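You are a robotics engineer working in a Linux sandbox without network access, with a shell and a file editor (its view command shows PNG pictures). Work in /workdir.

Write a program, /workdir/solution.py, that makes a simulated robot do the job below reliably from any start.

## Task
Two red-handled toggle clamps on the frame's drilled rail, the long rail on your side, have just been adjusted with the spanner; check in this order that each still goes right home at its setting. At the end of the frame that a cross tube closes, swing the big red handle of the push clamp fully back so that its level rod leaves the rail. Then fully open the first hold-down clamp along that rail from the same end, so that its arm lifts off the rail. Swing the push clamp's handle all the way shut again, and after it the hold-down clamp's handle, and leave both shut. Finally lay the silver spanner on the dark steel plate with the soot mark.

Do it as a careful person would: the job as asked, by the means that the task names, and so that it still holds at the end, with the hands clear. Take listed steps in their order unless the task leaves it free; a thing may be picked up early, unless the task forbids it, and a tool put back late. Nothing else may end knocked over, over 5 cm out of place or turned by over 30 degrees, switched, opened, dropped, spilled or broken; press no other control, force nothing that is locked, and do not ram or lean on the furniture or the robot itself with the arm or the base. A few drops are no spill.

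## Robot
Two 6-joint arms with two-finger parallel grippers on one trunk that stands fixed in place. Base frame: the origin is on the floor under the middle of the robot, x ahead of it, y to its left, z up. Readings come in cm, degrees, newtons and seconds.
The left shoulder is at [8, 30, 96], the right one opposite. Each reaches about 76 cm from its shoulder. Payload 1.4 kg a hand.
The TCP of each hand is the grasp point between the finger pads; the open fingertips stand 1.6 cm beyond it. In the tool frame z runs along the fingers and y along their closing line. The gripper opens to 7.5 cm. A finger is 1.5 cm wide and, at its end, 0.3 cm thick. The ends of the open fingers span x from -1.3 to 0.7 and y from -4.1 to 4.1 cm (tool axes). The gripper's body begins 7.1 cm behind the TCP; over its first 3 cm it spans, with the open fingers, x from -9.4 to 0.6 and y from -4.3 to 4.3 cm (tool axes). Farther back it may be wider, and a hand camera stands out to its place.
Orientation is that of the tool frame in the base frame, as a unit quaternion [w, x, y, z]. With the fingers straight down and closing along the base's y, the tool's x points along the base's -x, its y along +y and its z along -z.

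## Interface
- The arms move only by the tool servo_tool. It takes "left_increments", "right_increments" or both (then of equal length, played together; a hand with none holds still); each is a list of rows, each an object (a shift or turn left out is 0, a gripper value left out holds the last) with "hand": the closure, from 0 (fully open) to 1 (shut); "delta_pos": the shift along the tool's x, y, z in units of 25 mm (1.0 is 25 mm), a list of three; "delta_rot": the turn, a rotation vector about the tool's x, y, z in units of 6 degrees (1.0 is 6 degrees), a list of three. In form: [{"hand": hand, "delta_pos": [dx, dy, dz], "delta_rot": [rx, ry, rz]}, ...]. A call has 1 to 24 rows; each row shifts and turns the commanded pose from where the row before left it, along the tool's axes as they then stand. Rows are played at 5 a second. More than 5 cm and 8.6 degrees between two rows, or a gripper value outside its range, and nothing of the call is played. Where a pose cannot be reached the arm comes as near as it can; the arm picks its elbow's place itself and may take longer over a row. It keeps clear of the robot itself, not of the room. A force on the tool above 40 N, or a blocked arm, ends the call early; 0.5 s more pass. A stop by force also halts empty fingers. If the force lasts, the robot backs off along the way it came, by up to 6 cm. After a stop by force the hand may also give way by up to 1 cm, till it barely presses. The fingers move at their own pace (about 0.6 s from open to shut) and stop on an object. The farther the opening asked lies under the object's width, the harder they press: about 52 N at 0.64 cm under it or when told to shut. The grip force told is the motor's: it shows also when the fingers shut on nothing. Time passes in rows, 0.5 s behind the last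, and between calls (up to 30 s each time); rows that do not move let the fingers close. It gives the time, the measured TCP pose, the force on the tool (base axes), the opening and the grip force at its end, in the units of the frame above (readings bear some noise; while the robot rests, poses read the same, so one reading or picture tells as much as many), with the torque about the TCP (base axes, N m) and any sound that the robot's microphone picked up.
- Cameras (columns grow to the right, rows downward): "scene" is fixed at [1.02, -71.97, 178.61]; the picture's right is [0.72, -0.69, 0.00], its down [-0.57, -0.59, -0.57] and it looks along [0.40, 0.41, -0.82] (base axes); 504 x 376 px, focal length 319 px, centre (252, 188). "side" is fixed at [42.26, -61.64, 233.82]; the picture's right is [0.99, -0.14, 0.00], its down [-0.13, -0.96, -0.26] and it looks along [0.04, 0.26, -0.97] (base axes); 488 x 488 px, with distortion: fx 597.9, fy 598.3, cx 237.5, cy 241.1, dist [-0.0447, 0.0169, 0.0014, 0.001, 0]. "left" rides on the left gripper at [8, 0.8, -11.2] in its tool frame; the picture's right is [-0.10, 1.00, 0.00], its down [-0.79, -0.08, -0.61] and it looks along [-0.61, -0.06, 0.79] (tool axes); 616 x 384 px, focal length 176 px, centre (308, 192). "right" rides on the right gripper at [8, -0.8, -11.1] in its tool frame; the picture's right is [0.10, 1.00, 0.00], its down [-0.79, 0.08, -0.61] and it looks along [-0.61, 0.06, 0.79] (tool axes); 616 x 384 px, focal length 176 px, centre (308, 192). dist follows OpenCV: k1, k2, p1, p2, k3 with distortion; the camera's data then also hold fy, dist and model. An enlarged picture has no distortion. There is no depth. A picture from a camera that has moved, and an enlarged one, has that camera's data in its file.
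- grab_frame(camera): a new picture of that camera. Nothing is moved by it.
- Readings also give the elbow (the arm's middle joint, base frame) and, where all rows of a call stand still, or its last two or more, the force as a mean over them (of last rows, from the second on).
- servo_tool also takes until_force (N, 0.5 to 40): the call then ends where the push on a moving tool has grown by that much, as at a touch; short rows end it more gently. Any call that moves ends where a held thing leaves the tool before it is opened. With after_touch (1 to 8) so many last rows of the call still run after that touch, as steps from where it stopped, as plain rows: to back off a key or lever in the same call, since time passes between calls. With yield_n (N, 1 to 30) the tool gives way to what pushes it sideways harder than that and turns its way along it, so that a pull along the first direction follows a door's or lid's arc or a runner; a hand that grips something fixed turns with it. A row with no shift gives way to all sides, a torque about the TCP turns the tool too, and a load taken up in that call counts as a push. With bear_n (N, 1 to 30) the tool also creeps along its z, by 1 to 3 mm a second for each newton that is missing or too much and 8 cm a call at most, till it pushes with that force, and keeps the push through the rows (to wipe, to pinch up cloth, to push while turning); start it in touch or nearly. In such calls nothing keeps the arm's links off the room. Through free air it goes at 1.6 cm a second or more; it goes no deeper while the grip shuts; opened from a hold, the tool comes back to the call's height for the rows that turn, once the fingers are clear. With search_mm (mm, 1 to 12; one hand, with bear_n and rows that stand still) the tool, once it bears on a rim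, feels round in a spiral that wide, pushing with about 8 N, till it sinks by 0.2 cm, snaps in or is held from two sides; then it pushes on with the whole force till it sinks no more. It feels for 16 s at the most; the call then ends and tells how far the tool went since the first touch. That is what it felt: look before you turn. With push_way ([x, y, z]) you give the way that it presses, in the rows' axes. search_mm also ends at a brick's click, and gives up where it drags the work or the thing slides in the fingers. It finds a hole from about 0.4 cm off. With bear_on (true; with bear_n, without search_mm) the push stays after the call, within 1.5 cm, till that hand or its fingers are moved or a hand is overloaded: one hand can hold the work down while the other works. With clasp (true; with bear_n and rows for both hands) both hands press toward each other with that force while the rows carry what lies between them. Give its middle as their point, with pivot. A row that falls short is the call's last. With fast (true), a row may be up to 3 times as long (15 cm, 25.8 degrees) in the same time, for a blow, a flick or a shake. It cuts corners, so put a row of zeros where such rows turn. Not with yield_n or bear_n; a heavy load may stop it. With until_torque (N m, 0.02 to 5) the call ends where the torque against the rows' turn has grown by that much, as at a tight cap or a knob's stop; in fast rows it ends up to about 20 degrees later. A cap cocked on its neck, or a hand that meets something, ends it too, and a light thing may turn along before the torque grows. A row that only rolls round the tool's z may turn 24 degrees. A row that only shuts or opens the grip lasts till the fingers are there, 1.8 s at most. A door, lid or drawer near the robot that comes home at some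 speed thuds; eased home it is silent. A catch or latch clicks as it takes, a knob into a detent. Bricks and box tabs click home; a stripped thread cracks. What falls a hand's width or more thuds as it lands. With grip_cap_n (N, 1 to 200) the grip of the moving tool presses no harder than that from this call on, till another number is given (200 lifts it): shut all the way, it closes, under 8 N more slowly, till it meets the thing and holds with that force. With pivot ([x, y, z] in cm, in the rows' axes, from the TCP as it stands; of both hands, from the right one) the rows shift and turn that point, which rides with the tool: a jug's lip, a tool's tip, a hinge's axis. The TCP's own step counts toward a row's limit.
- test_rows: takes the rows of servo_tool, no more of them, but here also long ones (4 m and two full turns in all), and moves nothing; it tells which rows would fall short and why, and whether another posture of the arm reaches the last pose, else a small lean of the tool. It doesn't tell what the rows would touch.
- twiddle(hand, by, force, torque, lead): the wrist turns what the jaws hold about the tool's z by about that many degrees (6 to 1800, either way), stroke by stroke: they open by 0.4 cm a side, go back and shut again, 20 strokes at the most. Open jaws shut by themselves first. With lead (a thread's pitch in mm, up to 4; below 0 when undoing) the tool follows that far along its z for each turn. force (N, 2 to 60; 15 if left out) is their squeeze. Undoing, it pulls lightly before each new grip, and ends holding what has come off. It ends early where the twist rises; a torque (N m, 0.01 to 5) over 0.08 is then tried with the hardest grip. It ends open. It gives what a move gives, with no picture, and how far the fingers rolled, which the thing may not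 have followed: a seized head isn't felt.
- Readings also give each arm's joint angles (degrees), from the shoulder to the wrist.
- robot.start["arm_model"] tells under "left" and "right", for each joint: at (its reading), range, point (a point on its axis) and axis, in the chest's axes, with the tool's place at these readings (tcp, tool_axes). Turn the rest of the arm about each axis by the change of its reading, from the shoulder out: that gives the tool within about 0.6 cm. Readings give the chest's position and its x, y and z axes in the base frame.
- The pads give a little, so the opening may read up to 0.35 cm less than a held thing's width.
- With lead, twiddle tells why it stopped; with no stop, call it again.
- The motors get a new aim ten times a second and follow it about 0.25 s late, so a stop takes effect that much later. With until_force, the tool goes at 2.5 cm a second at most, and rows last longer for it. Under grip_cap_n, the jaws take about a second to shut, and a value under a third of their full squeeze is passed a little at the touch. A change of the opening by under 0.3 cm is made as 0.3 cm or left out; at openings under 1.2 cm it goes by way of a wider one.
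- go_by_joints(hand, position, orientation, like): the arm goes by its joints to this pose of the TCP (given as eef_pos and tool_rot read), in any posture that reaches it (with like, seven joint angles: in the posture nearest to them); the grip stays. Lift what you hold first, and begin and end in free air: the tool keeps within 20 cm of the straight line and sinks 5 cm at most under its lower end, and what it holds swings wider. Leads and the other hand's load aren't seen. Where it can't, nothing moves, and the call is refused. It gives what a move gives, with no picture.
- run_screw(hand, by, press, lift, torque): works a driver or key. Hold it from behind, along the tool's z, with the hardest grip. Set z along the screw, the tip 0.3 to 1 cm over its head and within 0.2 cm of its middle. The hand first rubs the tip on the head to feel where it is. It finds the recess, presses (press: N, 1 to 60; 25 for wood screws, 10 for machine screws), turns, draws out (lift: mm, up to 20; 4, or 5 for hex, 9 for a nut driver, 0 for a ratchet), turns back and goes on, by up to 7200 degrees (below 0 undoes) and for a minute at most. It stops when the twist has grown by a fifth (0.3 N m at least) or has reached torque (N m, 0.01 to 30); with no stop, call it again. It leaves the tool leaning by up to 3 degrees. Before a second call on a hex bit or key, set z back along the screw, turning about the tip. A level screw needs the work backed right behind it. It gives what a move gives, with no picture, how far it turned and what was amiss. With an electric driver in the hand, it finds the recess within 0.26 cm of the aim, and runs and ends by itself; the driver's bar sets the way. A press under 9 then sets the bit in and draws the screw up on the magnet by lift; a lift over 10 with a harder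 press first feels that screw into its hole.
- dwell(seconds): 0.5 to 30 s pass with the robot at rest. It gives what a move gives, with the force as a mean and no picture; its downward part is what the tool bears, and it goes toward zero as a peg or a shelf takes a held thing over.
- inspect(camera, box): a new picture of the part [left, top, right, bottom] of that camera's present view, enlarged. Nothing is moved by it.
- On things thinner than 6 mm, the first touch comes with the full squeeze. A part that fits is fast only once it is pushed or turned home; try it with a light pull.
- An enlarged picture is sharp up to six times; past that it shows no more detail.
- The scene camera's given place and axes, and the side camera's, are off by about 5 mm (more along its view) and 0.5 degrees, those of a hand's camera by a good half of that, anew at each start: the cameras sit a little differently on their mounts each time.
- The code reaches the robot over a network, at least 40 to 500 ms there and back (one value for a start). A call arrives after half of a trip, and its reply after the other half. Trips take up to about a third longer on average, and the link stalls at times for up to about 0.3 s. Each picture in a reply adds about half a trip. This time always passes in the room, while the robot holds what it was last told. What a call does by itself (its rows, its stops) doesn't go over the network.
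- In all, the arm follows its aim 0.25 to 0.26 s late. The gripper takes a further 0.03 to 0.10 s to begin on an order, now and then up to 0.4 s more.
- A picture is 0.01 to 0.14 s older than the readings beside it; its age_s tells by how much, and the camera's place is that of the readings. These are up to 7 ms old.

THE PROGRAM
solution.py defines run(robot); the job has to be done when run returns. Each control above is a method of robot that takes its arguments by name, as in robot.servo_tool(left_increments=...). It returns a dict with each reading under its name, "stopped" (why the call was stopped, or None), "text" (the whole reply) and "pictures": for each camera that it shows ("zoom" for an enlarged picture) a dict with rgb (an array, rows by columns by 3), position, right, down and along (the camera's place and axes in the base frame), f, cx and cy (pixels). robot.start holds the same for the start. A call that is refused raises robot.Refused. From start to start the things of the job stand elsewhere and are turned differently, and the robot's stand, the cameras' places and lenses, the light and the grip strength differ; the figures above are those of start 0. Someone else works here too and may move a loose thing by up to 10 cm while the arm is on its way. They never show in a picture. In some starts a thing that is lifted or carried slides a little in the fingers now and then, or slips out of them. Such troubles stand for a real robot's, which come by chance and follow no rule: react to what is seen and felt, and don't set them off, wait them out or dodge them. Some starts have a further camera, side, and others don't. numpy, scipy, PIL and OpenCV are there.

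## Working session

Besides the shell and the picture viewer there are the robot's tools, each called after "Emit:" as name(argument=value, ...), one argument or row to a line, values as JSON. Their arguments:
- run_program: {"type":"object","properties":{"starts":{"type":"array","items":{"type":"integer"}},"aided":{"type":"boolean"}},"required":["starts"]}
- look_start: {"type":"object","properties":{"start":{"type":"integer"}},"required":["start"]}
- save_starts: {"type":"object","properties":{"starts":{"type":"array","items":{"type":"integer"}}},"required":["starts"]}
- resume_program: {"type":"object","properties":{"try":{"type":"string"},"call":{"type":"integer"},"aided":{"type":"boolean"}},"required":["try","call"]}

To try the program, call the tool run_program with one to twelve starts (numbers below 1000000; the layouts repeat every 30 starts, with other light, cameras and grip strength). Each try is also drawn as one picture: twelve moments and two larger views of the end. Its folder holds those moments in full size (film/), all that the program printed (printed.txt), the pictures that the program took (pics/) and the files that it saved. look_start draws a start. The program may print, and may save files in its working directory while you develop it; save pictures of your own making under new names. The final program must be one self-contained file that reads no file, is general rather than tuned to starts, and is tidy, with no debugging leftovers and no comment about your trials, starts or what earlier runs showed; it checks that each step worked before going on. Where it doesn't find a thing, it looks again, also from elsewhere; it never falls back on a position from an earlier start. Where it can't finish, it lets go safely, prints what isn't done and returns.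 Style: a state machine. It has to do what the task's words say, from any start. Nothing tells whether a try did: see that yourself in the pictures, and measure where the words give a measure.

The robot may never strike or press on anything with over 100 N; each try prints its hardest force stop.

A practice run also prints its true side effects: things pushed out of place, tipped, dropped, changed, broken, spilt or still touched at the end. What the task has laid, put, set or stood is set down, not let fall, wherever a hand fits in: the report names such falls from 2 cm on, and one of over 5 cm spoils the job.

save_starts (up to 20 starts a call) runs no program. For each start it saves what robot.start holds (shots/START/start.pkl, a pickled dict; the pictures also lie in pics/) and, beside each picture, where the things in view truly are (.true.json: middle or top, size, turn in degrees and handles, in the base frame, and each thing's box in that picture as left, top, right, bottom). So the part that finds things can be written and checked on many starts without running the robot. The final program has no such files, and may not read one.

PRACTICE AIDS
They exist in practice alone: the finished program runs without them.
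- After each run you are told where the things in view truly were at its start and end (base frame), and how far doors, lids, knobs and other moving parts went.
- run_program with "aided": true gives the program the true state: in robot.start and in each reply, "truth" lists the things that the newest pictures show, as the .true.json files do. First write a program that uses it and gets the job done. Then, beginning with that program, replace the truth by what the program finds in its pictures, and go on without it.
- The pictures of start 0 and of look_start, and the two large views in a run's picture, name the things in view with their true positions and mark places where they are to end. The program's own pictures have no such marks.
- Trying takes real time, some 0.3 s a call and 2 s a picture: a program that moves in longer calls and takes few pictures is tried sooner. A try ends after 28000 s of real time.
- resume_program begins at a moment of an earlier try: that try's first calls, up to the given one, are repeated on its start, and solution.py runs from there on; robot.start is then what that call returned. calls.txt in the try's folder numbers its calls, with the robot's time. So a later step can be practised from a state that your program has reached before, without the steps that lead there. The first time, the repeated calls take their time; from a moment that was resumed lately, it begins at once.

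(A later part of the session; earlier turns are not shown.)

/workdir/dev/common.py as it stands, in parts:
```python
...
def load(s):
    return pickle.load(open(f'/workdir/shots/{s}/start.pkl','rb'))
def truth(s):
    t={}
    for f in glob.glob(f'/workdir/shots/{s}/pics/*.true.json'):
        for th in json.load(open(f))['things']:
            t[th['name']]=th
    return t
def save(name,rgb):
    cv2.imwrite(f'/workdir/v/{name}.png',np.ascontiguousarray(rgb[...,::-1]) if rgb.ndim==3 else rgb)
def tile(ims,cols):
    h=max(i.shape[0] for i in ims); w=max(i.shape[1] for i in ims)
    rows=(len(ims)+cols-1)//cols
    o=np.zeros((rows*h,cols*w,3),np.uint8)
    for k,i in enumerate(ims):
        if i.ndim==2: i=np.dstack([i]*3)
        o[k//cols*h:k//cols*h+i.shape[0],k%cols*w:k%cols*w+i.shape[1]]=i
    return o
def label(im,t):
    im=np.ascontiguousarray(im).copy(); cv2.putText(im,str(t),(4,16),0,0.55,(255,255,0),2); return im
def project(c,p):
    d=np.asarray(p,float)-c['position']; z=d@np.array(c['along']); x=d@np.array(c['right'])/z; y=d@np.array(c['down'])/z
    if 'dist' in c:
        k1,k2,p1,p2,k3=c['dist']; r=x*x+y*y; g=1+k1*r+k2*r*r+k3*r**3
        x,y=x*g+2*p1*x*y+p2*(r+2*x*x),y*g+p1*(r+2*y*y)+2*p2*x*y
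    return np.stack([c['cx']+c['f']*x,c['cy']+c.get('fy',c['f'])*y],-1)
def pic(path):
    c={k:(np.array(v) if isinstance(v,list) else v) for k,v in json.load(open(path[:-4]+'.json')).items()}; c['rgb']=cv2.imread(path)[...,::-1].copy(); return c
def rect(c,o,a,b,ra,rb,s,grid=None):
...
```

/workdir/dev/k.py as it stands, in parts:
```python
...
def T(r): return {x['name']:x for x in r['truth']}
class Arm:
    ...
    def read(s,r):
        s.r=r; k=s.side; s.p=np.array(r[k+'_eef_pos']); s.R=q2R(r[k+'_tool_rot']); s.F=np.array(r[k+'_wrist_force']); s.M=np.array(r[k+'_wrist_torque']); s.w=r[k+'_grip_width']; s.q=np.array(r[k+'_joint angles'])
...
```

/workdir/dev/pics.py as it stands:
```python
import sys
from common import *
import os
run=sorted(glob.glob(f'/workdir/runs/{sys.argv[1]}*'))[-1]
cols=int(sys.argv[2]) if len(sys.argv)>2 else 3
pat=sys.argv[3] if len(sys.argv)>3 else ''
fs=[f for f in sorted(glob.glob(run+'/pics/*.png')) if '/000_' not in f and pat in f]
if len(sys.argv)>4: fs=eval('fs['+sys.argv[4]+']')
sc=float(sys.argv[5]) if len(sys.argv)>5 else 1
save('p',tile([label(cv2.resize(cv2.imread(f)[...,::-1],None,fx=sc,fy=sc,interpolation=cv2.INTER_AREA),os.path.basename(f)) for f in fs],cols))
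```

```bash
cd /workdir && cat dev/e8.py && echo ------- && cat dev/e4.py | head -120
```

```text
KP=np.array([80,80,80,10,10,10.])
def other(a): return [l[:70] for l in a.r['text'].split('\n') if not l.startswith(('time_s','left_','right_','chest','right joints allow','left joints allow','stop'))] or ''
def swing(robot,a,K,pose,seq,name,done):
    def ang(): return T(a.r).get(name,{}).get('now')
    for nxt,f in seq:
        qd=K.inverse(pose(ang())[0],pose(nxt)[1])[0]
        t=pose(1)[0]-pose(0)[0]; t/=np.linalg.norm(t)
        off=np.degrees(K.jacobian(qd).T@np.r_[f*t,0,np.clip(f/5,-1,1),0]/KP)
        goal=K.forward(qd+off)
        ok=a.go([goal,goal,goal],step=2)
        qm=K.inverse(a.p,a.R)[0]; qc=qd+off
        Fm=np.array(a.r.get('right_mean force',a.F))
        print(f'{nxt} f {f:4.1f} true {ang()} z {a.p[2]} eR {rv(a.R@pose(0)[1].T)[1]:.1f} err {np.linalg.norm(goal[0]-a.p):.1f} Fz {-Fm[2]} My {-a.M[1]} w {a.w}',other(a))
        if a.w<0.5 or not ok or done(ang()): break
def run(robot):
    a=Arm(robot,'right'); t=T(robot.start); K=Kinematics(robot.start,'right')
    a.go([([36,-30,104],tool(0,55))]); 
    Q=np.array(t['drilled rail near clamp']['pivot'])
    for r in [5.4,4.4,3.5]:
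        def G(ang): 
            th=np.radians(172.6-ang); return Q+r*np.array([np.cos(th),0,np.sin(th)])+d, tool(0,3+ang,-90)
        d=np.zeros(3)
        p,R=G(0)
        a.go(([(p+[-10,0,9],R)] if r>5 else [])+[(p-6*R[:,2],R)],hand=0.4)
        a.go([(p,R)],step=1); a.go([(2*p-a.p,R)],step=1)
        a.grip(1); a.show(f'grip {r}'); d=a.p-p
        swing(robot,a,K,G,[(min(5*k,15),3*k) for k in range(1,8)],'drilled rail near clamp',lambda x:x>6)
        a.go([(a.p,a.R)])
        if a.w>0.5:
            a.go([G(6)])
            swing(robot,a,K,G,[(max(6-5*k,-12),-3*k) for k in range(1,9)],'drilled rail near clamp',lambda x:x<1)
        a.go([(a.p,a.R),G(0)]); a.grip(0.4)
        a.go([(p-6*R[:,2],R)])
    print(' '*2000)
-------
KP=np.array([80,80,80,10,10,10.])
def other(a): return [l[:70] for l in a.r['text'].split('\n') if not l.startswith(('time_s','left_','right_','chest','right joints allow','left joints allow','stop'))] or ''
def swing(robot,a,K,pose,th0,th1,name,step=6,n=40,fmax=22,df=2):
    def ang(): return T(a.r).get(name,{}).get('now')
    sg=np.sign(th1-th0)
    f=0
    for i in range(n):
        th=ang()
        nxt=th+sg*step
        qd=K.inverse(*pose(nxt))[0]
        t=pose(nxt+sg)[0]-pose(nxt)[0]; t/=np.linalg.norm(t)
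        off=np.degrees(K.jacobian(qd).T@np.r_[f*t,0,0,0]/KP)
        goal=K.forward(qd+off)
        a.go([goal,goal,goal,goal],step=2)
        qm=K.inverse(a.p,a.R)[0]; qc=qd+off
        th2=ang()
        Fm=np.array(a.r.get('right_mean force',a.F))
        print(f'f {f:4.1f} true {ang()} p {a.p} pitch {qm[1:4].sum()-90:.1f} dq {(qc-qm).round(1)} err {np.linalg.norm(goal[0]-a.p):.1f} Fm {-Fm[[0,2]]} w {a.w}',other(a))
        prog=sg*(th2-th)/step
        if f>=fmax and prog<0.25 or a.w<0.5 or abs(th2-th1)<0.3: break
        f=float(np.clip(f+df*np.clip(1-prog,-3,1),0,fmax))
def run(robot):
    a=Arm(robot,'right'); t=T(robot.start); K=Kinematics(robot.start,'right')
    a.go([([36,-30,104],tool(0,55))]); 
    Q=np.array(t['drilled rail near clamp']['pivot'])
    def G(ang,r=5.8): 
        th=np.radians(172.6-ang); return Q+r*np.array([np.cos(th),0,np.sin(th)])+[0,0,0.5], tool(0,50-ang*0.2)
    p,R=G(0)
    a.go([(p+[-14,0,9],R),(p-6*R[:,2],R)],hand=0.4); a.show('pre')
    a.go([(p,R)],step=1); a.go([(2*p-a.p,R)],step=1); a.show('at')
    a.grip(1); a.show('grip')
    zoom(robot,'scene',Q+[-2,0,0],10)
    swing(robot,a,K,G,0,62,'drilled rail near clamp',step=5,n=30,fmax=34)
    zoom(robot,'scene',Q+[-2,0,3],10)
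    a.go([(a.p,a.R)])
    if a.w>0.5: swing(robot,a,K,G,62,0,'drilled rail near clamp',step=5,n=30,fmax=30)
    zoom(robot,'scene',Q+[-2,0,3],10)
    a.go([(a.p,a.R)]); a.grip(0.4)
    a.go([(p-6*R[:,2],R)])
    print(' '*2000)
```

View /workdir/start0/pics/000_scene.png

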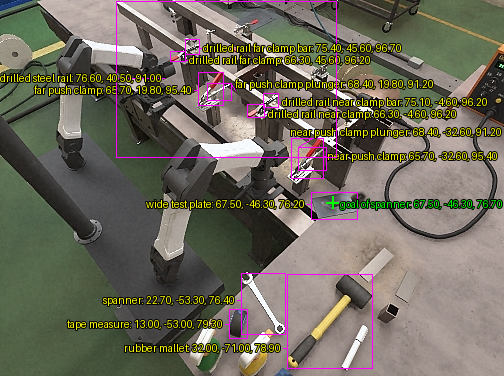

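```bash
cd /workdir/dev && cat > lay.py <<'E'
from common import *
for s in range(30):
    t=truth(s); st=load(s); c=st['pictures']['scene']
    P=t['near push clamp']['pivot']; sp=t.get('spanner',{}); pl=t.get('wide test plate',{})
    print(s,P[:2],'sp',sp.get('centre',[0,0])[:2],sp.get('yaw'),'pl',pl.get('centre',[0,0])[:2],pl.get('yaw'),'cam',np.round(c['position']),round(c['f']),'side',np.round(st['pictures']['side']['position']))
t=truth(0)
for k in ['near push clamp','spanner','wide test plate','drilled rail near clamp']: print(t[k])
E
python3 lay.py; python3 -c "
from common import *
save('m',tile([label(cv2.resize(load(s)['pictures']['scene']['rgb'],None,fx=.62,fy=.62,interpolation=cv2.INTER_AREA),s) for s in range(30)],6))"
```

```text
0 [58.2, -32.6] sp [22.7, -53.3] 79.0 pl [67.5, -46.3] -32.0 cam [  1. -72. 179.] 319 side [ 42. -62. 234.]
1 [58.2, -27.6] sp [45.3, -43.8] 4.0 pl [69.8, -49.4] -101.0 cam [109. -36. 178.] 453 side [ 48. -22. 197.]
2 [58.2, -27.6] sp [38.3, -52.0] -168.0 pl [56.8, -47.6] 97.0 cam [124.   8. 161.] 516 side [ 55.  -8. 200.]
3 [53.2, -27.6] sp [29.8, -47.8] -66.0 pl [57.6, -52.6] -91.0 cam [113. -28. 168.] 510 side [ 49. -18. 200.]
4 [53.2, -32.6] sp [21.0, -52.7] -114.0 pl [45.0, -52.0] 148.0 cam [ -7. -85. 212.] 440 side [ 27. -34. 202.]
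5 [57.1, 4.0] sp [58.3, -22.3] -119.0 pl [75.0, -8.8] 138.0 cam [ 17.  62. 163.] 516 side [ 23.  35. 221.]
6 [58.2, -32.6] sp [30.3, -52.8] 92.0 pl [55.8, -52.8] -27.0 cam [  9. -71. 178.] 330 side [ 25. -49. 232.]
7 [48.2, -27.6] sp [31.6, -47.7] -110.0 pl [59.3, -44.3] 97.0 cam [ 47.  62. 164.] 516 side [ 53.  -5. 200.]
8 [58.2, -27.6] sp [48.7, -48.6] 119.0 pl [65.2, -44.1] -91.0 cam [120.  -8. 171.] 516 side [ 54. -29. 198.]
9 [58.2, -27.6] sp [30.2, -46.5] 43.0 pl [65.3, -50.4] -44.0 cam [ 18.  75. 197.] 505 side [ 62. -14. 199.]
10 [58.2, -32.6] sp [30.8, -53.0] 89.0 pl [49.5, -55.4] -85.0 cam [  9. -66. 181.] 335 side [ 64. -67. 227.]
11 [48.2, -32.6] sp [18.2, -52.5] -138.0 pl [56.4, -59.8] 7.0 cam [  5. -90. 166.] 314 side [ 28. -10. 203.]
12 [53.2, -27.6] sp [30.8, -54.4] -166.0 pl [61.0, -41.4] -111.0 cam [ 45.  47. 182.] 516 side [ 64. -11. 201.]
13 [53.2, -27.6] sp [28.3, -44.0] -15.0 pl [55.9, -54.8] 167.0 cam [ 76.  58. 155.] 516 side [ 39.  17. 194.]
14 [53.2, -27.6] sp [24.7, -47.7] 37.0 pl [63.8, -42.9] 28.0 cam [111.  59. 196.] 516 side [ 48.  24. 196.]
15 [53.2, -27.6] sp [26.8, -45.3] -151.0 pl [62.5, -54.9] -159.0 cam [ 82.  54. 159.] 516 side [ 55. -28. 199.]
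16 [53.2, -32.6] sp [28.9, -54.8] -54.0 pl [63.6, -48.3] -160.0 cam [103. -75. 165.] 427 side [ 59. -37. 202.]
17 [48.2, -27.6] sp [22.9, -46.4] -41.0 pl [56.8, -42.2] -7.0 cam [ 88.  29. 178.] 516 side [ 48. -19. 201.]
18 [53.2, -27.6] sp [26.2, -47.9] 125.0 pl [58.8, -51.6] 122.0 cam [ 68.  61. 159.] 516 side [ 72. -14. 196.]
19 [53.2, -27.6] sp [27.9, -45.1] -5.0 pl [50.6, -54.2] -96.0 cam [107.  -9. 172.] 516 side [ 54. -52. 192.]
20 [53.2, -32.6] sp [29.8, -52.2] 48.0 pl [64.3, -54.5] 160.0 cam [  -8. -128.  228.] 516 side [ 75. -61. 228.]
21 [64.2, 4.0] sp [53.9, -34.8] -14.0 pl [73.3, -19.9] 127.0 cam [126. -28. 151.] 440 side [ 66. -23. 194.]
22 [53.2, -27.6] sp [22.1, -47.8] -131.0 pl [63.1, -50.7] -10.0 cam [128. -14. 207.] 516 side [  4. -10. 197.]
23 [58.2, -27.6] sp [28.2, -48.2] -107.0 pl [70.2, -49.9] 77.0 cam [125.   2. 165.] 516 side [ 69. -11. 201.]
24 [53.2, -27.6] sp [34.6, -47.3] 60.0 pl [61.6, -46.1] 137.0 cam [ 28.  60. 165.] 363 side [ 96.  -7. 226.]
25 [48.2, -22.6] sp [19.0, -42.7] 122.0 pl [39.2, -46.1] 36.0 cam [112.  12. 155.] 516 side [ 66. -27. 193.]
26 [64.2, 4.0] sp [53.7, -35.7] 127.0 pl [75.0, -13.3] -135.0 cam [ 96. -40. 175.] 352 side [ 24. -36. 226.]
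27 [58.2, -27.6] sp [28.7, -48.2] 108.0 pl [62.7, -51.4] -9.0 cam [ 44.  61. 167.] 516 side [ 49.  -6. 202.]
28 [58.2, -27.6] sp [37.6, -52.6] -159.0 pl [67.4, -51.4] 15.0 cam [  62. -100.  154.] 364 side [ 59. -10. 202.]
29 [58.2, -32.6] sp [29.6, -55.3] -148.0 pl [67.1, -50.0] 109.0 cam [ 25. -76. 184.] 325 side [ 54. -20. 205.]
{'name': 'near push clamp', 'centre': [65.7, -32.6, 95.4], 'handles': [[68.4, -32.6, 97.3]], 'moves': 'turns', 'axis': [0.0, -1.0, 0.0], 'pivot': [58.2, -32.6, 90.2], 'now': -0.0, 'shut_open': [0.0, 115.0]}
{'name': 'spanner', 'centre': [22.7, -53.3, 76.4], 'size': [21.5, 3.9, 1.1], 'yaw': 79.0, 'tilt': 1, 'foot_top_z': [75.7, 77.2], 'handles': [[22.8, -53.3, 76.4]]}
{'name': 'wide test plate', 'centre': [67.5, -46.3, 76.2], 'size': [15.0, 9.0, 0.4], 'yaw': -32.0, 'tilt': 0, 'foot_top_z': [76.0, 76.4], 'box': [0, 273, 40, 304]}
{'name': 'drilled rail near clamp', 'centre': [66.3, -4.6, 96.2], 'handles': [[64.5, -4.6, 96.2]], 'moves': 'turns', 'axis': [0.0, 1.0, 0.0], 'pivot': [69.1, -4.6, 95.6], 'now': -0.0, 'shut_open': [0.0, 62.0]}
```

View /workdir/v/m.png

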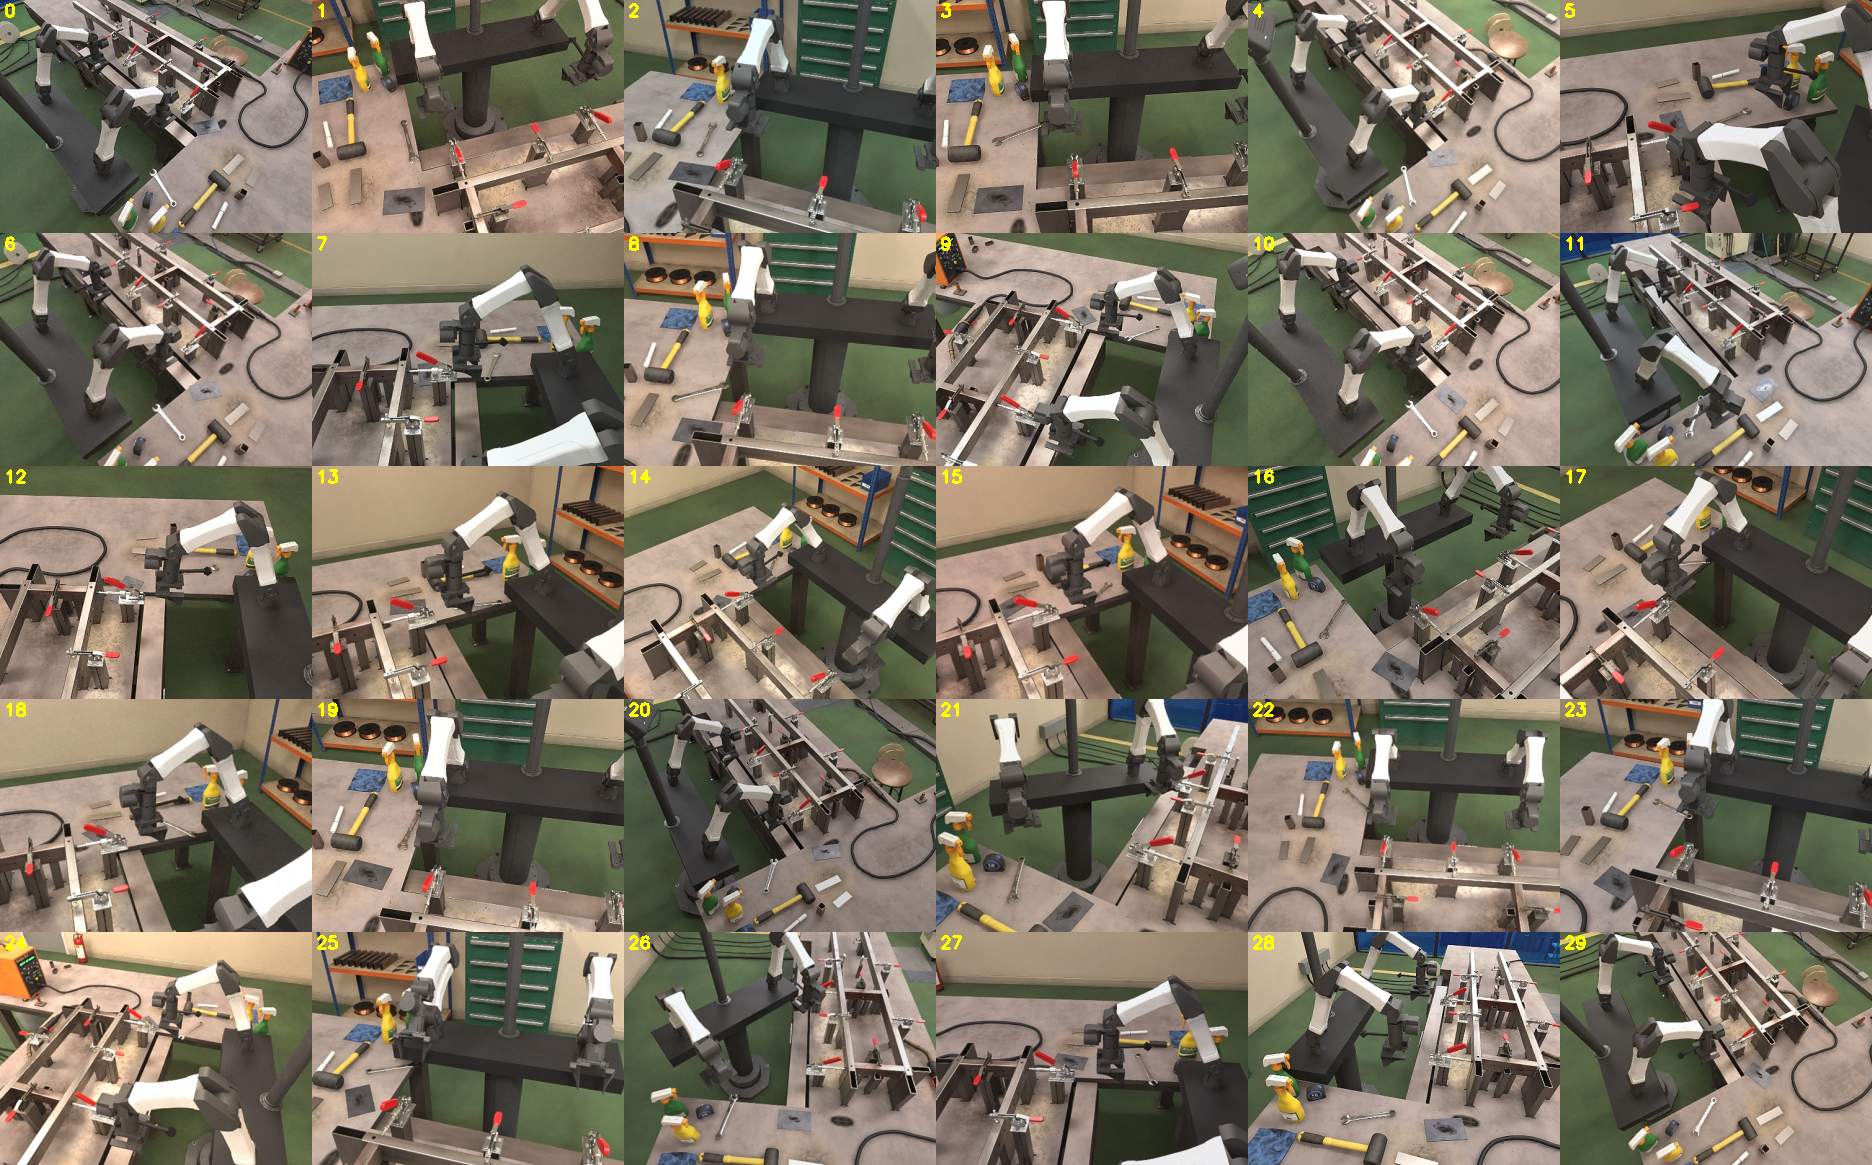

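```bash
cd /workdir && for r in runs/*; do echo $r $(ls $r/pics | grep png | tr '\n' ' '); done; cd dev && python3 pics.py 003 4 '' ':' 0.7
```

```text
runs/003_start18 000_left.png 000_right.png 000_scene.png 000_side.png 001_zoom.png 002_zoom.png 003_zoom.png 004_zoom.png 005_zoom.png 006_zoom.png 007_zoom.png 008_zoom.png 009_zoom.png 010_zoom.png
runs/004_start18 000_left.png 000_right.png 000_scene.png 000_side.png 028_right.png 029_zoom.png 032_right.png 033_zoom.png 034_zoom.png 056_right.png 057_zoom.png 082_right.png 083_zoom.png
runs/005_start18 000_left.png 000_right.png 000_scene.png 000_side.png 039_right.png 040_zoom.png 045_right.png 046_zoom.png 049_right.png 050_zoom.png 055_right.png 056_zoom.png 086_right.png 087_zoom.png 092_zoom.png
runs/006_start18 000_left.png 000_right.png 000_scene.png 000_side.png 038_right.png 039_zoom.png 076_zoom.png 082_right.png 086_right.png 088_zoom.png 120_right.png 121_zoom.png 136_zoom.png
runs/007_start7 000_left.png 000_right.png 000_scene.png 000_side.png 007_zoom.png 035_zoom.png 038_zoom.png
runs/008_start7 000_left.png 000_right.png 000_scene.png 000_side.png 007_zoom.png 021_zoom.png 023_zoom.png
runs/009_start7 000_left.png 000_right.png 000_scene.png 000_side.png 029_zoom.png 048_zoom.png 051_zoom.png
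runs/010_start7 000_left.png 000_right.png 000_scene.png 000_side.png 007_zoom.png 023_zoom.png 044_zoom.png
runs/011_start2 000_left.png 000_right.png 000_scene.png 000_side.png
runs/011_start7 000_left.png 000_right.png 000_scene.png 000_side.png
```

View /workdir/v/p.png

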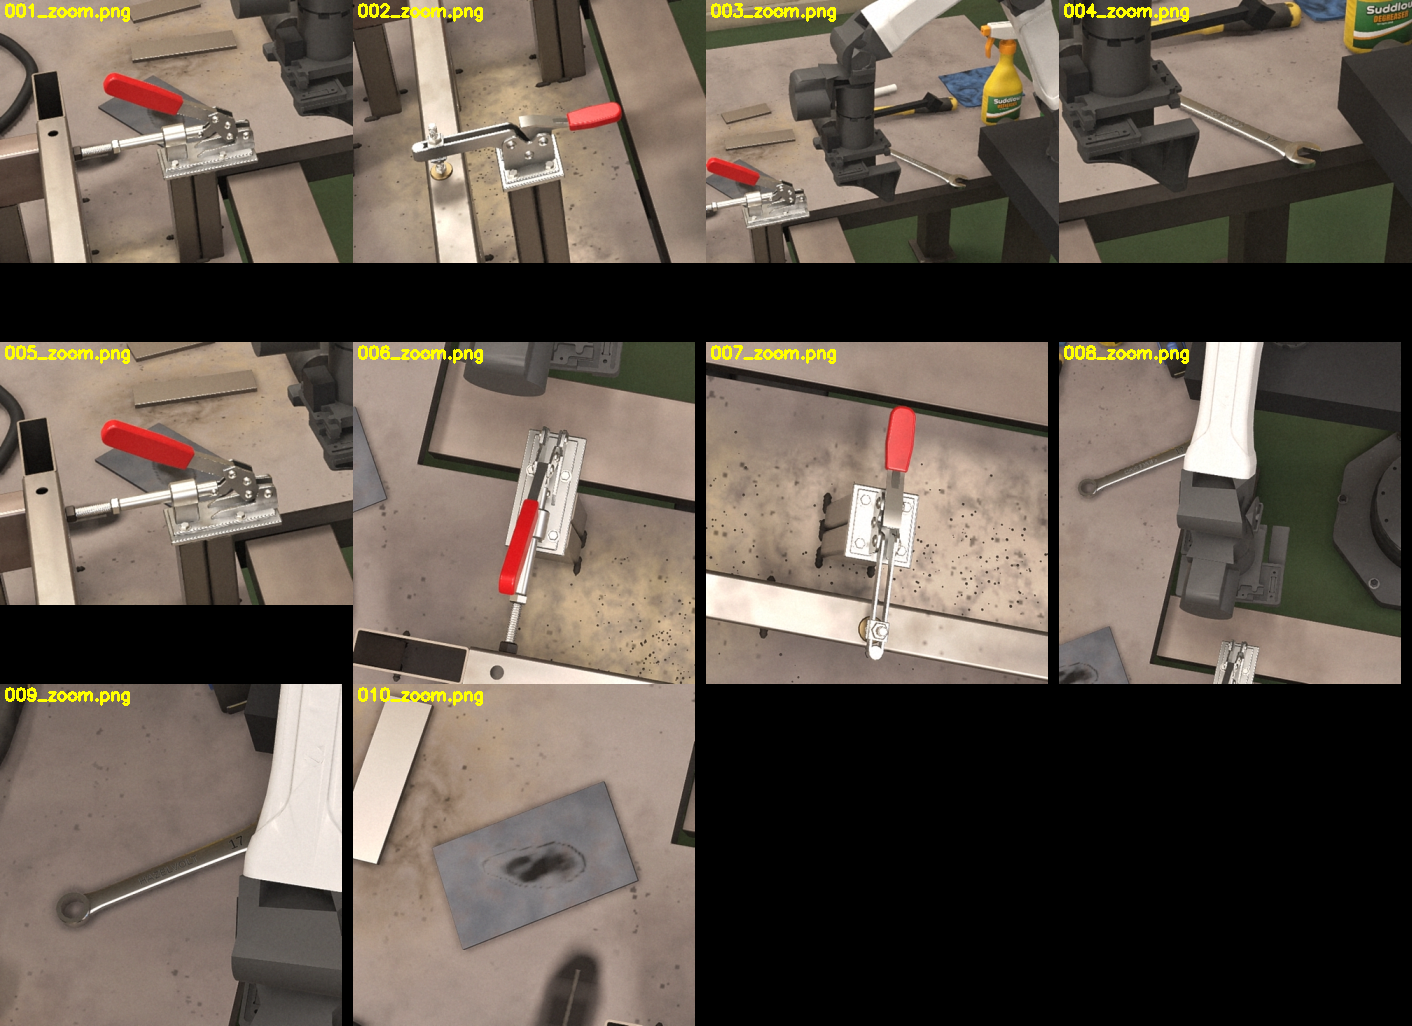

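Emit:
save_starts(
  starts=[30,31,32,33,34,35,36,37,38,39,40,41,42,43,44,45,46,51,55,56],
)

```text
shots/30: start.pkl, pics/000_scene.true.json, pics/000_right.true.json, pics/000_left.true.json, pics/000_side.true.json
shots/31: start.pkl, pics/000_scene.true.json, pics/000_right.true.json, pics/000_left.true.json, pics/000_side.true.json
shots/32: start.pkl, pics/000_scene.true.json, pics/000_right.true.json, pics/000_left.true.json, pics/000_side.true.json
shots/33: start.pkl, pics/000_scene.true.json, pics/000_right.true.json, pics/000_left.true.json, pics/000_side.true.json
shots/34: start.pkl, pics/000_scene.true.json, pics/000_right.true.json, pics/000_left.true.json, pics/000_side.true.json
shots/35: start.pkl, pics/000_scene.true.json, pics/000_right.true.json, pics/000_left.true.json, pics/000_side.true.json
shots/36: start.pkl, pics/000_scene.true.json, pics/000_right.true.json, pics/000_left.true.json, pics/000_side.true.json
shots/37: start.pkl, pics/000_scene.true.json, pics/000_right.true.json, pics/000_left.true.json, pics/000_side.true.json
shots/38: start.pkl, pics/000_scene.true.json, pics/000_right.true.json, pics/000_left.true.json, pics/000_side.true.json
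shots/39: start.pkl, pics/000_scene.true.json, pics/000_right.true.json, pics/000_left.true.json, pics/000_side.true.json
shots/40: start.pkl, pics/000_scene.true.json, pics/000_right.true.json, pics/000_left.true.json, pics/000_side.true.json
shots/41: start.pkl, pics/000_scene.true.json, pics/000_right.true.json, pics/000_left.true.json, pics/000_side.true.json
shots/42: start.pkl, pics/000_scene.true.json, pics/000_right.true.json, pics/000_left.true.json, pics/000_side.true.json
shots/43: start.pkl, pics/000_scene.true.json, pics/000_right.true.json, pics/000_left.true.json, pics/000_side.true.json
shots/44: start.pkl, pics/000_scene.true.json, pics/000_right.true.json, pics/000_left.true.json, pics/000_side.true.json
shots/45: start.pkl, pics/000_scene.true.json, pics/000_right.true.json, pics/000_left.true.json, pics/000_side.true.json
shots/46: start.pkl, pics/000_scene.true.json, pics/000_right.true.json, pics/000_left.true.json, pics/000_side.true.json
shots/51: start.pkl, pics/000_scene.true.json, pics/000_right.true.json, pics/000_left.true.json, pics/000_side.true.json
shots/55: start.pkl, pics/000_scene.true.json, pics/000_right.true.json, pics/000_left.true.json, pics/000_side.true.json
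shots/56: start.pkl, pics/000_scene.true.json, pics/000_right.true.json, pics/000_left.true.json, pics/000_side.true.json
```

```bash
cd /workdir/dev && cat > lay2.py <<'E'
from common import *
for s in [30,31,32,35,37,41,44,51,55,56]:
  for k in (s-30,s):
    t=truth(k); st=load(k); c=st['pictures']['scene']
    P=t['near push clamp']['pivot']; sp=t.get('spanner',{}); pl=t.get('wide test plate',{})
    print(k,P[:2],sp.get('centre',[0,0])[:2],sp.get('yaw'),'cam',np.round(c['position']),np.round(c['along'],2),round(c['f']),'dist' in c,'side',np.round(st['pictures']['side']['position']))
t={}
for s in (0,6,10,29,30,36,40): t.update(truth(s))
for k,v in t.items():
    if 'clamp' in k and 'bar' not in k and 'plunger' not in k: print(k,np.round(np.array(v['handles'][0])-[58.2,-32.6,0],1) if 'handles' in v else None,np.round(np.array(v['pivot'])-[58.2,-32.6,0],1),v['axis'])
E
python3 lay2.py
```

```text
0 [58.2, -32.6] [22.7, -53.3] 79.0 cam [  1. -72. 179.] [ 0.4   0.42 -0.82] 319 False side [ 42. -62. 234.]
30 [58.2, -32.6] [22.7, -53.3] 79.0 cam [  7. -77. 178.] [ 0.35  0.45 -0.82] 317 False side [ 56. -37. 204.]
1 [58.2, -27.6] [45.3, -43.8] 4.0 cam [109. -36. 178.] [-0.56  0.16 -0.82] 453 False side [ 48. -22. 197.]
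31 [58.2, -27.6] [45.3, -43.8] 4.0 cam [125.  11. 163.] [-0.73 -0.31 -0.61] 516 False side [ 89. -33. 190.]
2 [58.2, -27.6] [38.3, -52.0] -168.0 cam [124.   8. 161.] [-0.77 -0.26 -0.59] 516 False side [ 55.  -8. 200.]
32 [58.2, -27.6] [38.3, -52.0] -168.0 cam [118. -11. 171.] [-0.71 -0.07 -0.7 ] 516 False side [ 56. -13. 200.]
5 [57.1, 4.0] [58.3, -22.3] -119.0 cam [ 17.  62. 163.] [ 0.36 -0.64 -0.68] 516 False side [ 23.  35. 221.]
35 [57.1, 4.0] [58.3, -22.3] -119.0 cam [117. -14. 152.] [-0.74  0.16 -0.66] 369 False side [ 49.  27. 188.]
7 [48.2, -27.6] [31.6, -47.7] -110.0 cam [ 47.  62. 164.] [-0.05 -0.82 -0.57] 516 False side [ 53.  -5. 200.]
37 [48.2, -27.6] [31.6, -47.7] -110.0 cam [ 55.  99. 171.] [-0.09 -0.88 -0.47] 516 False side [ 35. -15. 200.]
11 [48.2, -32.6] [18.2, -52.5] -138.0 cam [  5. -90. 166.] [ 0.38  0.56 -0.74] 314 False side [ 28. -10. 203.]
41 [48.2, -32.6] [18.2, -52.5] -138.0 cam [-42. -41. 163.] [ 0.73  0.18 -0.66] 386 False side [ 42. -30. 202.]
14 [53.2, -27.6] [24.7, -47.7] 37.0 cam [111.  59. 196.] [-0.47 -0.56 -0.68] 516 False side [ 48.  24. 196.]
44 [53.2, -27.6] [24.7, -47.7] 37.0 cam [ 24.  56. 174.] [ 0.18 -0.63 -0.76] 379 False side [ 75. -13. 198.]
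21 [64.2, 4.0] [53.9, -34.8] -14.0 cam [126. -28. 151.] [-0.78  0.22 -0.58] 440 False side [ 66. -23. 194.]
51 [64.2, 4.0] [53.9, -34.8] -14.0 cam [118.   7. 166.] [-0.69 -0.09 -0.72] 486 False side [ 67. -29. 192.]
25 [48.2, -22.6] [19.0, -42.7] 122.0 cam [112.  12. 155.] [-0.81 -0.21 -0.55] 516 False side [ 66. -27. 193.]
55 [48.2, -22.6] [19.0, -42.7] 122.0 cam [103. -14. 171.] [-0.69  0.02 -0.72] 516 False side [ 47. -22. 198.]
26 [64.2, 4.0] [53.7, -35.7] 127.0 cam [ 96. -40. 175.] [-0.46  0.39 -0.8 ] 352 False side [ 24. -36. 226.]
56 [64.2, 4.0] [53.7, -35.7] 127.0 cam [123. -27. 156.] [-0.75  0.22 -0.62] 416 False side [ 46.  12. 196.]
near push clamp [10.2  0.  97.3] [ 0.   0.  90.2] [0.0, -1.0, 0.0]
drilled rail near clamp [ 6.3 28.  96.2] [10.9 28.  95.6] [0.0, 1.0, 0.0]
far push clamp [10.2 52.4 97.3] [ 0.  52.4 90.2] [0.0, -1.0, 0.0]
drilled rail far clamp [ 6.3 78.2 96.2] [10.9 78.2 95.6] [0.0, 1.0, 0.0]
```

```bash
cd /workdir/dev && cat > t.py <<'E'
from common import *
t={}
for s in (0,6,10,29,30,36,40): t.update(truth(s))
print({k:np.round(np.array(v.get('centre',[0,0,0]))-[58.2,-32.6,0],1).tolist() for k,v in t.items()})
# median top view of the jig from the side cameras
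ims=[];im2=[]
for s in list(range(47))+[51,55,56]:
    st=load(s); T=truth(s); P=np.array(T['near push clamp']['pivot']); a=-np.array(T['near push clamp']['axis']); u=np.cross(a,[0,0,1])
    c=st['pictures']['side']
    im=rect(c,[P[0],P[1],96.3],u,a,(-70,70),(-60,100),5).astype(float); im[im.sum(2)==0]=np.nan; ims.append(im.astype(np.float16))
m=np.nan_to_num(np.nanmean(np.array(ims),0,dtype=np.float32)).astype(np.uint8).copy()
for x in range(-70,70,10): cv2.putText(m,str(x),((x+70)*5,10),0,.35,(255,255,0)); m[::4,(x+70)*5]=(0,255,255)
for y in range(-50,100,10): cv2.putText(m,str(y),(0,(100-y)*5),0,.35,(255,255,0)); m[(100-y)*5,::4]=(0,255,255)
save('top',m)
E
python3 t.py 2>&1 | grep -v -i warn
```

```text
  m=np.nan_to_num(np.nanmean(np.array(ims),0,dtype=np.float32)).astype(np.uint8).copy()
{'near push clamp': [7.5, 0.0, 95.4], 'drilled rail near clamp': [8.1, 28.0, 96.2], 'spanner': [-27.4, -20.4, 76.4], 'wide test plate': [-8.7, -22.8, 76.2], 'far push clamp': [7.5, 52.4, 95.4], 'near push clamp plunger': [10.2, 0.0, 91.2], 'far push clamp plunger': [10.2, 52.4, 91.2], 'drilled rail far clamp': [8.1, 78.2, 96.2], 'tape measure': [-45.2, -20.4, 79.3], 'drilled steel rail': [18.4, 73.1, 91.0], 'drilled rail far clamp bar': [17.2, 78.2, 96.7], 'rubber mallet': [-26.2, -38.4, 78.9], 'drilled rail near clamp bar': [16.9, 28.0, 96.2], 'anti-spatter spray trigger': [-53.3, -20.4, 94.0], 'degreaser spray trigger': [-45.1, -30.9, 94.0]}
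```

View /workdir/v/top.png

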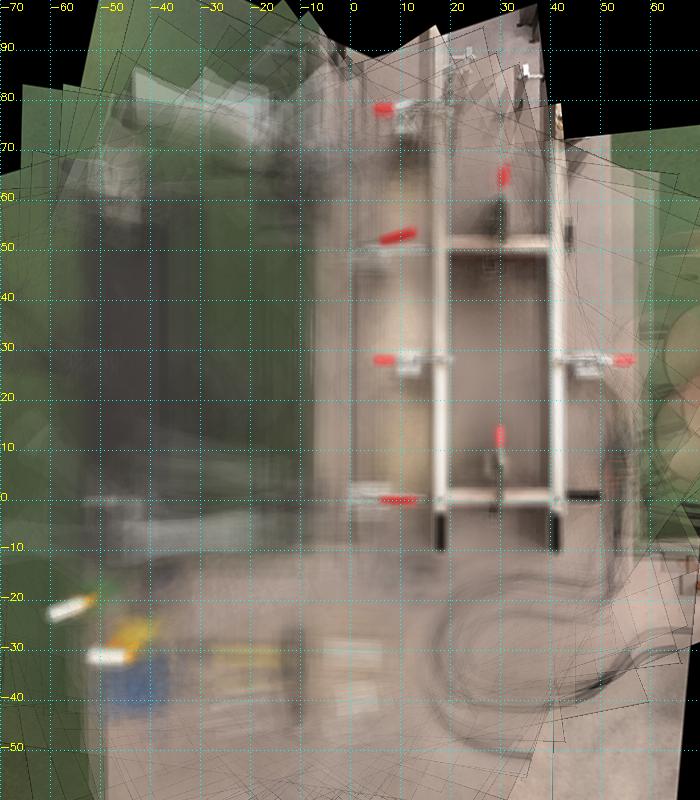

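```bash
cd /workdir/dev && cat > red.py <<'E'
from common import *
def redness(rgb):
    r,g,b=rgb.astype(np.float32).transpose(2,0,1)
    return (r-np.maximum(g,b)-np.abs(g-b))/(r+25)
H=np.array([[9.8,0,97],[6.3,28,96.2],[9.8,52.4,97],[29.8,13.2,96.2]])
vals=[];bg=[];crops=[]
for s in list(range(47))+[51,55,56]:
    st=load(s); T=truth(s); P=np.array(T['near push clamp']['pivot']); a=-np.array(T['near push clamp']['axis']); u=np.cross(a,[0,0,1])
    for cam in ('scene','side'):
        c=st['pictures'][cam]; r=cv2.GaussianBlur(redness(c['rgb']),(0,0),0.7)
        bg.append(np.percentile(r,98))
        for h in H[:2]:
            x,y=project(c,[P[0],P[1],h[2]]+u*h[0]+a*h[1]).astype(int)
            if 12<x<r.shape[1]-12 and 12<y<r.shape[0]-12:
                vals.append(r[y-8:y+8,x-8:x+8].max()); crops.append(cv2.resize(c['rgb'][y-12:y+12,x-12:x+12],None,fx=5,fy=5))
o=np.argsort(vals)
print(np.round(np.sort(vals)[:40],2)); print(np.round(np.sort(bg)[-15:],2))
save('c',tile([label(crops[i],round(float(vals[i]),2)) for i in o[:30]],10))
E
python3 red.py
```

```text
[0.29 0.31 0.32 0.35 0.37 0.37 0.37 0.38 0.39 0.4  0.41 0.41 0.41 0.42
 0.42 0.42 0.43 0.44 0.46 0.46 0.47 0.47 0.48 0.48 0.49 0.49 0.5  0.51
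 0.51 0.52 0.52 0.52 0.54 0.55 0.55 0.55 0.55 0.57 0.57 0.58]
[0.08 0.09 0.09 0.09 0.09 0.1  0.1  0.1  0.11 0.11 0.11 0.11 0.12 0.12
 0.14]
```

View /workdir/v/c.png

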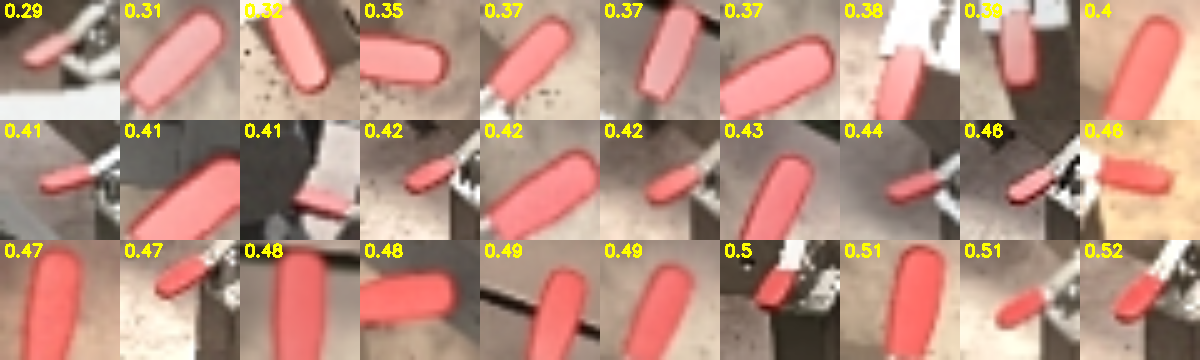

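```bash
mkdir -p /workdir/dev/src && cd /workdir/dev/src && cat > 10_geometry.py <<'E'
from dataclasses import dataclass, replace
from itertools import permutations, product

import cv2
import numpy as np
from scipy.spatial.transform import Rotation

# ---------------------------------------------------------------------------------------------
# Geometry. Lengths are in cm and angles in degrees; a pose is a 4 x 4 matrix or an array of them.
# ---------------------------------------------------------------------------------------------

X, Y, Z = 0, 1, 2


def about(axis, deg):
    """Rotation matrices about a coordinate axis."""
    a = np.radians(np.asarray(deg, float))
    i, j = (axis + 1) % 3, (axis + 2) % 3
    m = np.zeros(a.shape + (3, 3))
    m[..., axis, axis] = 1
    m[..., i, i] = m[..., j, j] = np.cos(a)
    m[..., j, i], m[..., i, j] = np.sin(a), -np.sin(a)
    return m


def pose_of(place=(0, 0, 0), axes=np.eye(3)):
    place = np.asarray(place, float)
    pose = np.zeros(np.broadcast_shapes(place.shape[:-1], axes.shape[:-2]) + (4, 4))
    pose[..., :3, :3], pose[..., :3, 3], pose[..., 3, 3] = axes, place, 1
    return pose


def shift(x=0.0, y=0.0, z=0.0):
    return pose_of(np.stack(np.broadcast_arrays(x, y, z), -1))


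def turn(axis, deg):
    return pose_of(axes=about(axis, deg))


def origin(pose):
    return pose[..., :3, 3]


def carry(pose, points):
    """Points given in the frame of a pose, in the frame around it."""
    return points @ np.swapaxes(pose[..., :3, :3], -1, -2) + pose[..., None, :3, 3]


def spin(vector):
    return Rotation.from_rotvec(vector, degrees=True).as_matrix()


def spin_vector(axes):
    return Rotation.from_matrix(axes).as_rotvec(degrees=True)


def gap(pose, base):
    """Shift and rotation vector, in the outer axes, that lead from base to pose."""
    return np.r_[origin(pose) - origin(base), spin_vector(pose[:3, :3] @ base[:3, :3].T)]


def nudged(pose, step):
    return pose_of(origin(pose) + step[:3], spin(step[3:]) @ pose[..., :3, :3])


def bearing(vector):
    return np.degrees(np.arctan2(vector[..., 1], vector[..., 0]))


def wrap(deg):
    return (np.asarray(deg) + 180) % 360 - 180


def norm(vectors):
    return np.linalg.norm(vectors, axis=-1)


E
cat > 30_view.py <<'E'
# ---------------------------------------------------------------------------------------------
# Seeing the clamps
# ---------------------------------------------------------------------------------------------

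class View:
    """A picture without distortion and the camera that took it."""

    def __init__(self, picture):
        self.rgb = np.asarray(picture['rgb'], np.float32)
        self.eye = np.array(picture['position'], float)
        self.axes = np.array([picture[k] for k in ('right', 'down', 'along')], float)
        self.f = picture['f']
        self.centre = np.array([picture['cx'], picture['cy']]) - 0.5
        self.size = np.array(self.rgb.shape[1::-1])
        r, g, b = cv2.split(cv2.GaussianBlur(self.rgb, (0, 0), 0.6))
        self.red = (r - np.maximum(g, b) - np.abs(g - b)) / (r + 25)

    def depth(self, points):
        return (points - self.eye) @ self.axes[2]

    def project(self, points):
        seen = (points - self.eye) @ self.axes.T
        return self.centre + self.f * seen[..., :2] / np.maximum(seen[..., 2:], 1e-3)

    def shows(self, points):
        pixels = self.project(points)
        return ((pixels > 1) & (pixels < self.size - 2)).all(-1)

    def at_height(self, pixels, z):
        rays = np.c_[(pixels - self.centre) / self.f, np.ones(len(pixels))] @ self.axes
        return self.eye + rays * ((z - self.eye[2]) / rays[:, 2:])

    def red_spots(self):
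        _, _, stats, centres = cv2.connectedComponentsWithStats((self.red > RED).astype(np.uint8))
        areas = stats[1:, cv2.CC_STAT_AREA]
        return centres[1:][[i for i in np.argsort(-areas)[:24] if areas[i] >= 6]]


def sample(image, pixels):
    return cv2.remap(image, np.clip(pixels, -9, 9999).astype(np.float32), None, cv2.INTER_LINEAR,
                     borderMode=cv2.BORDER_REPLICATE)


def silhouette(pixels, count=48):
    """Evenly spaced points round a convex body, as blends of its vertices, and their outward normals."""
    ring = cv2.convexHull(pixels.astype(np.float32), returnPoints=False)[:, 0]
    sides = pixels[np.roll(ring, -1)] - pixels[ring]
    run = np.r_[0, np.cumsum(norm(sides))]
    share, side = np.modf(np.interp((np.arange(count) + 0.5) / count * run[-1], run, np.arange(len(run))))
    side = side.astype(int)
    blend = np.zeros((count, len(pixels)))
    blend[np.arange(count), ring[side]] = 1 - share
    blend[np.arange(count), np.roll(ring, -1)[side]] += share
    return blend, sides[side, ::-1] * [1, -1] / norm(sides[side])[:, None]


def red_edges(view, pixels, normals, reach):
    """How far along each normal the nearest edge from red to not red lies; inf where there is none."""
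    steps = np.linspace(-reach, reach, 41)
    profile = sample(view.red, pixels[:, None] + steps[:, None] * normals[:, None])
    profile = profile - np.clip(0.5 * profile.max(1, keepdims=True), RED, 0.3)
    falls = (profile[:, :-1] > 0) & (profile[:, 1:] <= 0)
    places = steps[:-1] + (steps[1] - steps[0]) * profile[:, :-1] / np.maximum(-np.diff(profile), 1e-6)
    places = np.where(falls, places, np.inf)
    return places[np.arange(len(places)), np.abs(places).argmin(1)]


E
cd .. && cat > shapefit.py <<'E'
from common import *
from scipy.optimize import least_squares
RED=0.19
exec(open('src/10_geometry.py').read()); exec(open('src/30_view.py').read())
np.set_printoptions(precision=2,suppress=True,linewidth=200)
KN=np.array([0,.03,.5,.8,.92,.98,1])
def loft(p):
    a=np.array([p[0],0,p[1]]); b=np.array([p[2],0,p[3]]); d=(b-a)/norm(b-a); n=np.cross(d,[0,1,0])
    w=p[4:11]; t=p[11:18]; e=p[18]
    ph=np.radians(np.arange(0,360,22.5)+11.25); c=np.sign(np.cos(ph))*np.abs(np.cos(ph))**e; s=np.sign(np.sin(ph))*np.abs(np.sin(ph))**e
    return np.concatenate([a+k*(b-a)+np.outer(c,[0,1,0])*wi/2+np.outer(s,n)*ti/2 for k,wi,ti in zip(KN,w,t)])
def jig(s):
    T=truth(s); P=np.array(T['near push clamp']['pivot']); a=-np.array(T['near push clamp']['axis']); u=np.cross(a,[0,0,1])
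    return shift(P[0],P[1])@turn(Z,bearing(u))
import sys
which=sys.argv[1]
if which=='b':
    hinge=np.array([0,0,90.2]); p0=np.r_[6.6,4.6,13.2,9.2,[1.0,1.1,1.2,1.2,1.1,.8,.5],[1.7,1.9,2.2,2.2,2.0,1.4,.8],.5]
    Z_=[('003_start18',n) for n in ('001','005','006')]
else:
    hinge=np.array([10.9,28,95.6]); p0=np.r_[-2.5,.6,-6.7,.6,[1.3,1.4,1.7,1.8,1.6,1.1,.6],[.6,.7,.8,.8,.75,.55,.3],.5]
    Z_=[('003_start18',n) for n in ('002','007')]
obs=[]
for r,n in Z_: obs.append((View(pic(f'/workdir/runs/{r}/pics/{n}_zoom.png')),jig(int(r.split('start')[1])),1.0))
for s in list(range(47))+[51,55,56]:
    st=load(s)
    for cam in ('scene','side'):
        c=dict(st['pictures'][cam])
        if 'dist' in c:
            K=np.array([[c['f'],0,c['cx']-.5],[0,c['fy'],c['cy']-.5],[0,0,1]]); K2=K.copy(); K2[1,1]=c['f']
            c['rgb']=cv2.undistort(c['rgb'],K,np.array(c['dist']),None,K2)
        v=View(c); v.rgb=None; obs.append((v,jig(s),0.5))
p=p0.copy(); keep=[]
for v,J,w in obs:
    c=v.project(carry(J,hinge+loft(p))).mean(0); sp=v.red_spots()
    if len(sp)==0: continue
    d=sp-c; k=norm(d).argmin(); sc=v.f/v.depth(carry(J,hinge[None]))[0]
    if norm(d[k])/sc<3: keep.append([v,J,w,d[k],sc])
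bias=0.
for it in range(25):
    A=[];B=[];Q=[]
    for o in keep:
        v,J,w,d,sc=o
        f=lambda p:v.project(carry(J,hinge+loft(p)))
        px=f(p); bl,nr=silhouette(px,60); e=red_edges(v,bl@px+d,nr,max(2,.5*sc))-bias
        tol=0.5+sc*(0.2 if it<6 else 0.07); wt=np.exp(-(e/tol)**2); e=np.where(np.isfinite(e),e,0); Q.append(wt.mean())
        if wt.mean()<.6: continue
        Jp=np.array([((bl@(f(p+1e-3*k)-px))*nr).sum(1)/1e-3 for k in np.eye(len(p))]+[np.ones(60)]).T
        W=wt/(0.5**2+(0.02*sc)**2)/6
        H=nr.T@(W[:,None]*nr)+np.eye(2)/(0.7*sc)**2; g=nr.T@(W*e)-d/(0.7*sc)**2; C=nr.T@(W[:,None]*Jp)
        A.append(Jp.T@(W[:,None]*Jp)-C.T@np.linalg.solve(H,C)); B.append(Jp.T@(W*e)-C.T@np.linalg.solve(H,g)); o[3]=d+np.linalg.solve(H,g)
    x=np.linalg.solve(sum(A)+np.eye(len(p)+1)/.3**2,sum(B)-np.r_[p-p0,bias]/.3**2)*0.6; p+=x[:-1]; bias+=x[-1]
print(p[:4],'\n',p[4:11],'\n',p[11:18],p[18],'bias',bias,'q',np.round(Q[:3],2),np.median(Q),len(A))
ims=[]
for v,J,w,d,sc in keep[:len(Z_)]:
    px=v.project(carry(J,hinge+loft(p)))+d; c=px.mean(0).astype(int); im=cv2.resize(v.rgb.astype(np.uint8),None,fx=3,fy=3)
    for q in silhouette(px,60)[0]@px: cv2.circle(im,tuple(((q+.5)*3).astype(int)),1,(0,255,0),-1)
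    ims.append(im[max(0,c[1]*3-240):c[1]*3+240,max(0,c[0]*3-240):c[0]*3+240])
save('s'+which,tile(ims,3))
E
python3 shapefit.py b; python3 shapefit.py p; python3 -c "
from common import *
save('s',tile([cv2.imread('/workdir/v/s'+k+'.png')[...,::-1] for k in 'bp'],1))"
```

```text
[ 6.31  4.63 12.91  8.98] 
 [0.83 1.09 1.16 1.2  1.29 1.13 0.62] 
 [1.65 2.06 2.41 2.2  2.13 1.42 0.87] 0.4285433700716406 bias 0.17418810237903884 q [0.96 0.95 0.93] 0.8964140955416205 90
[-2.19  0.7  -6.43  0.79] 
 [1.03 1.54 1.9  1.77 1.53 0.95 0.52] 
 [0.34 0.83 0.96 0.88 0.82 0.57 0.27] 0.4832312139943722 bias -0.028662868111500754 q [0.94 0.92 0.33] 0.8187804059390125 58
```

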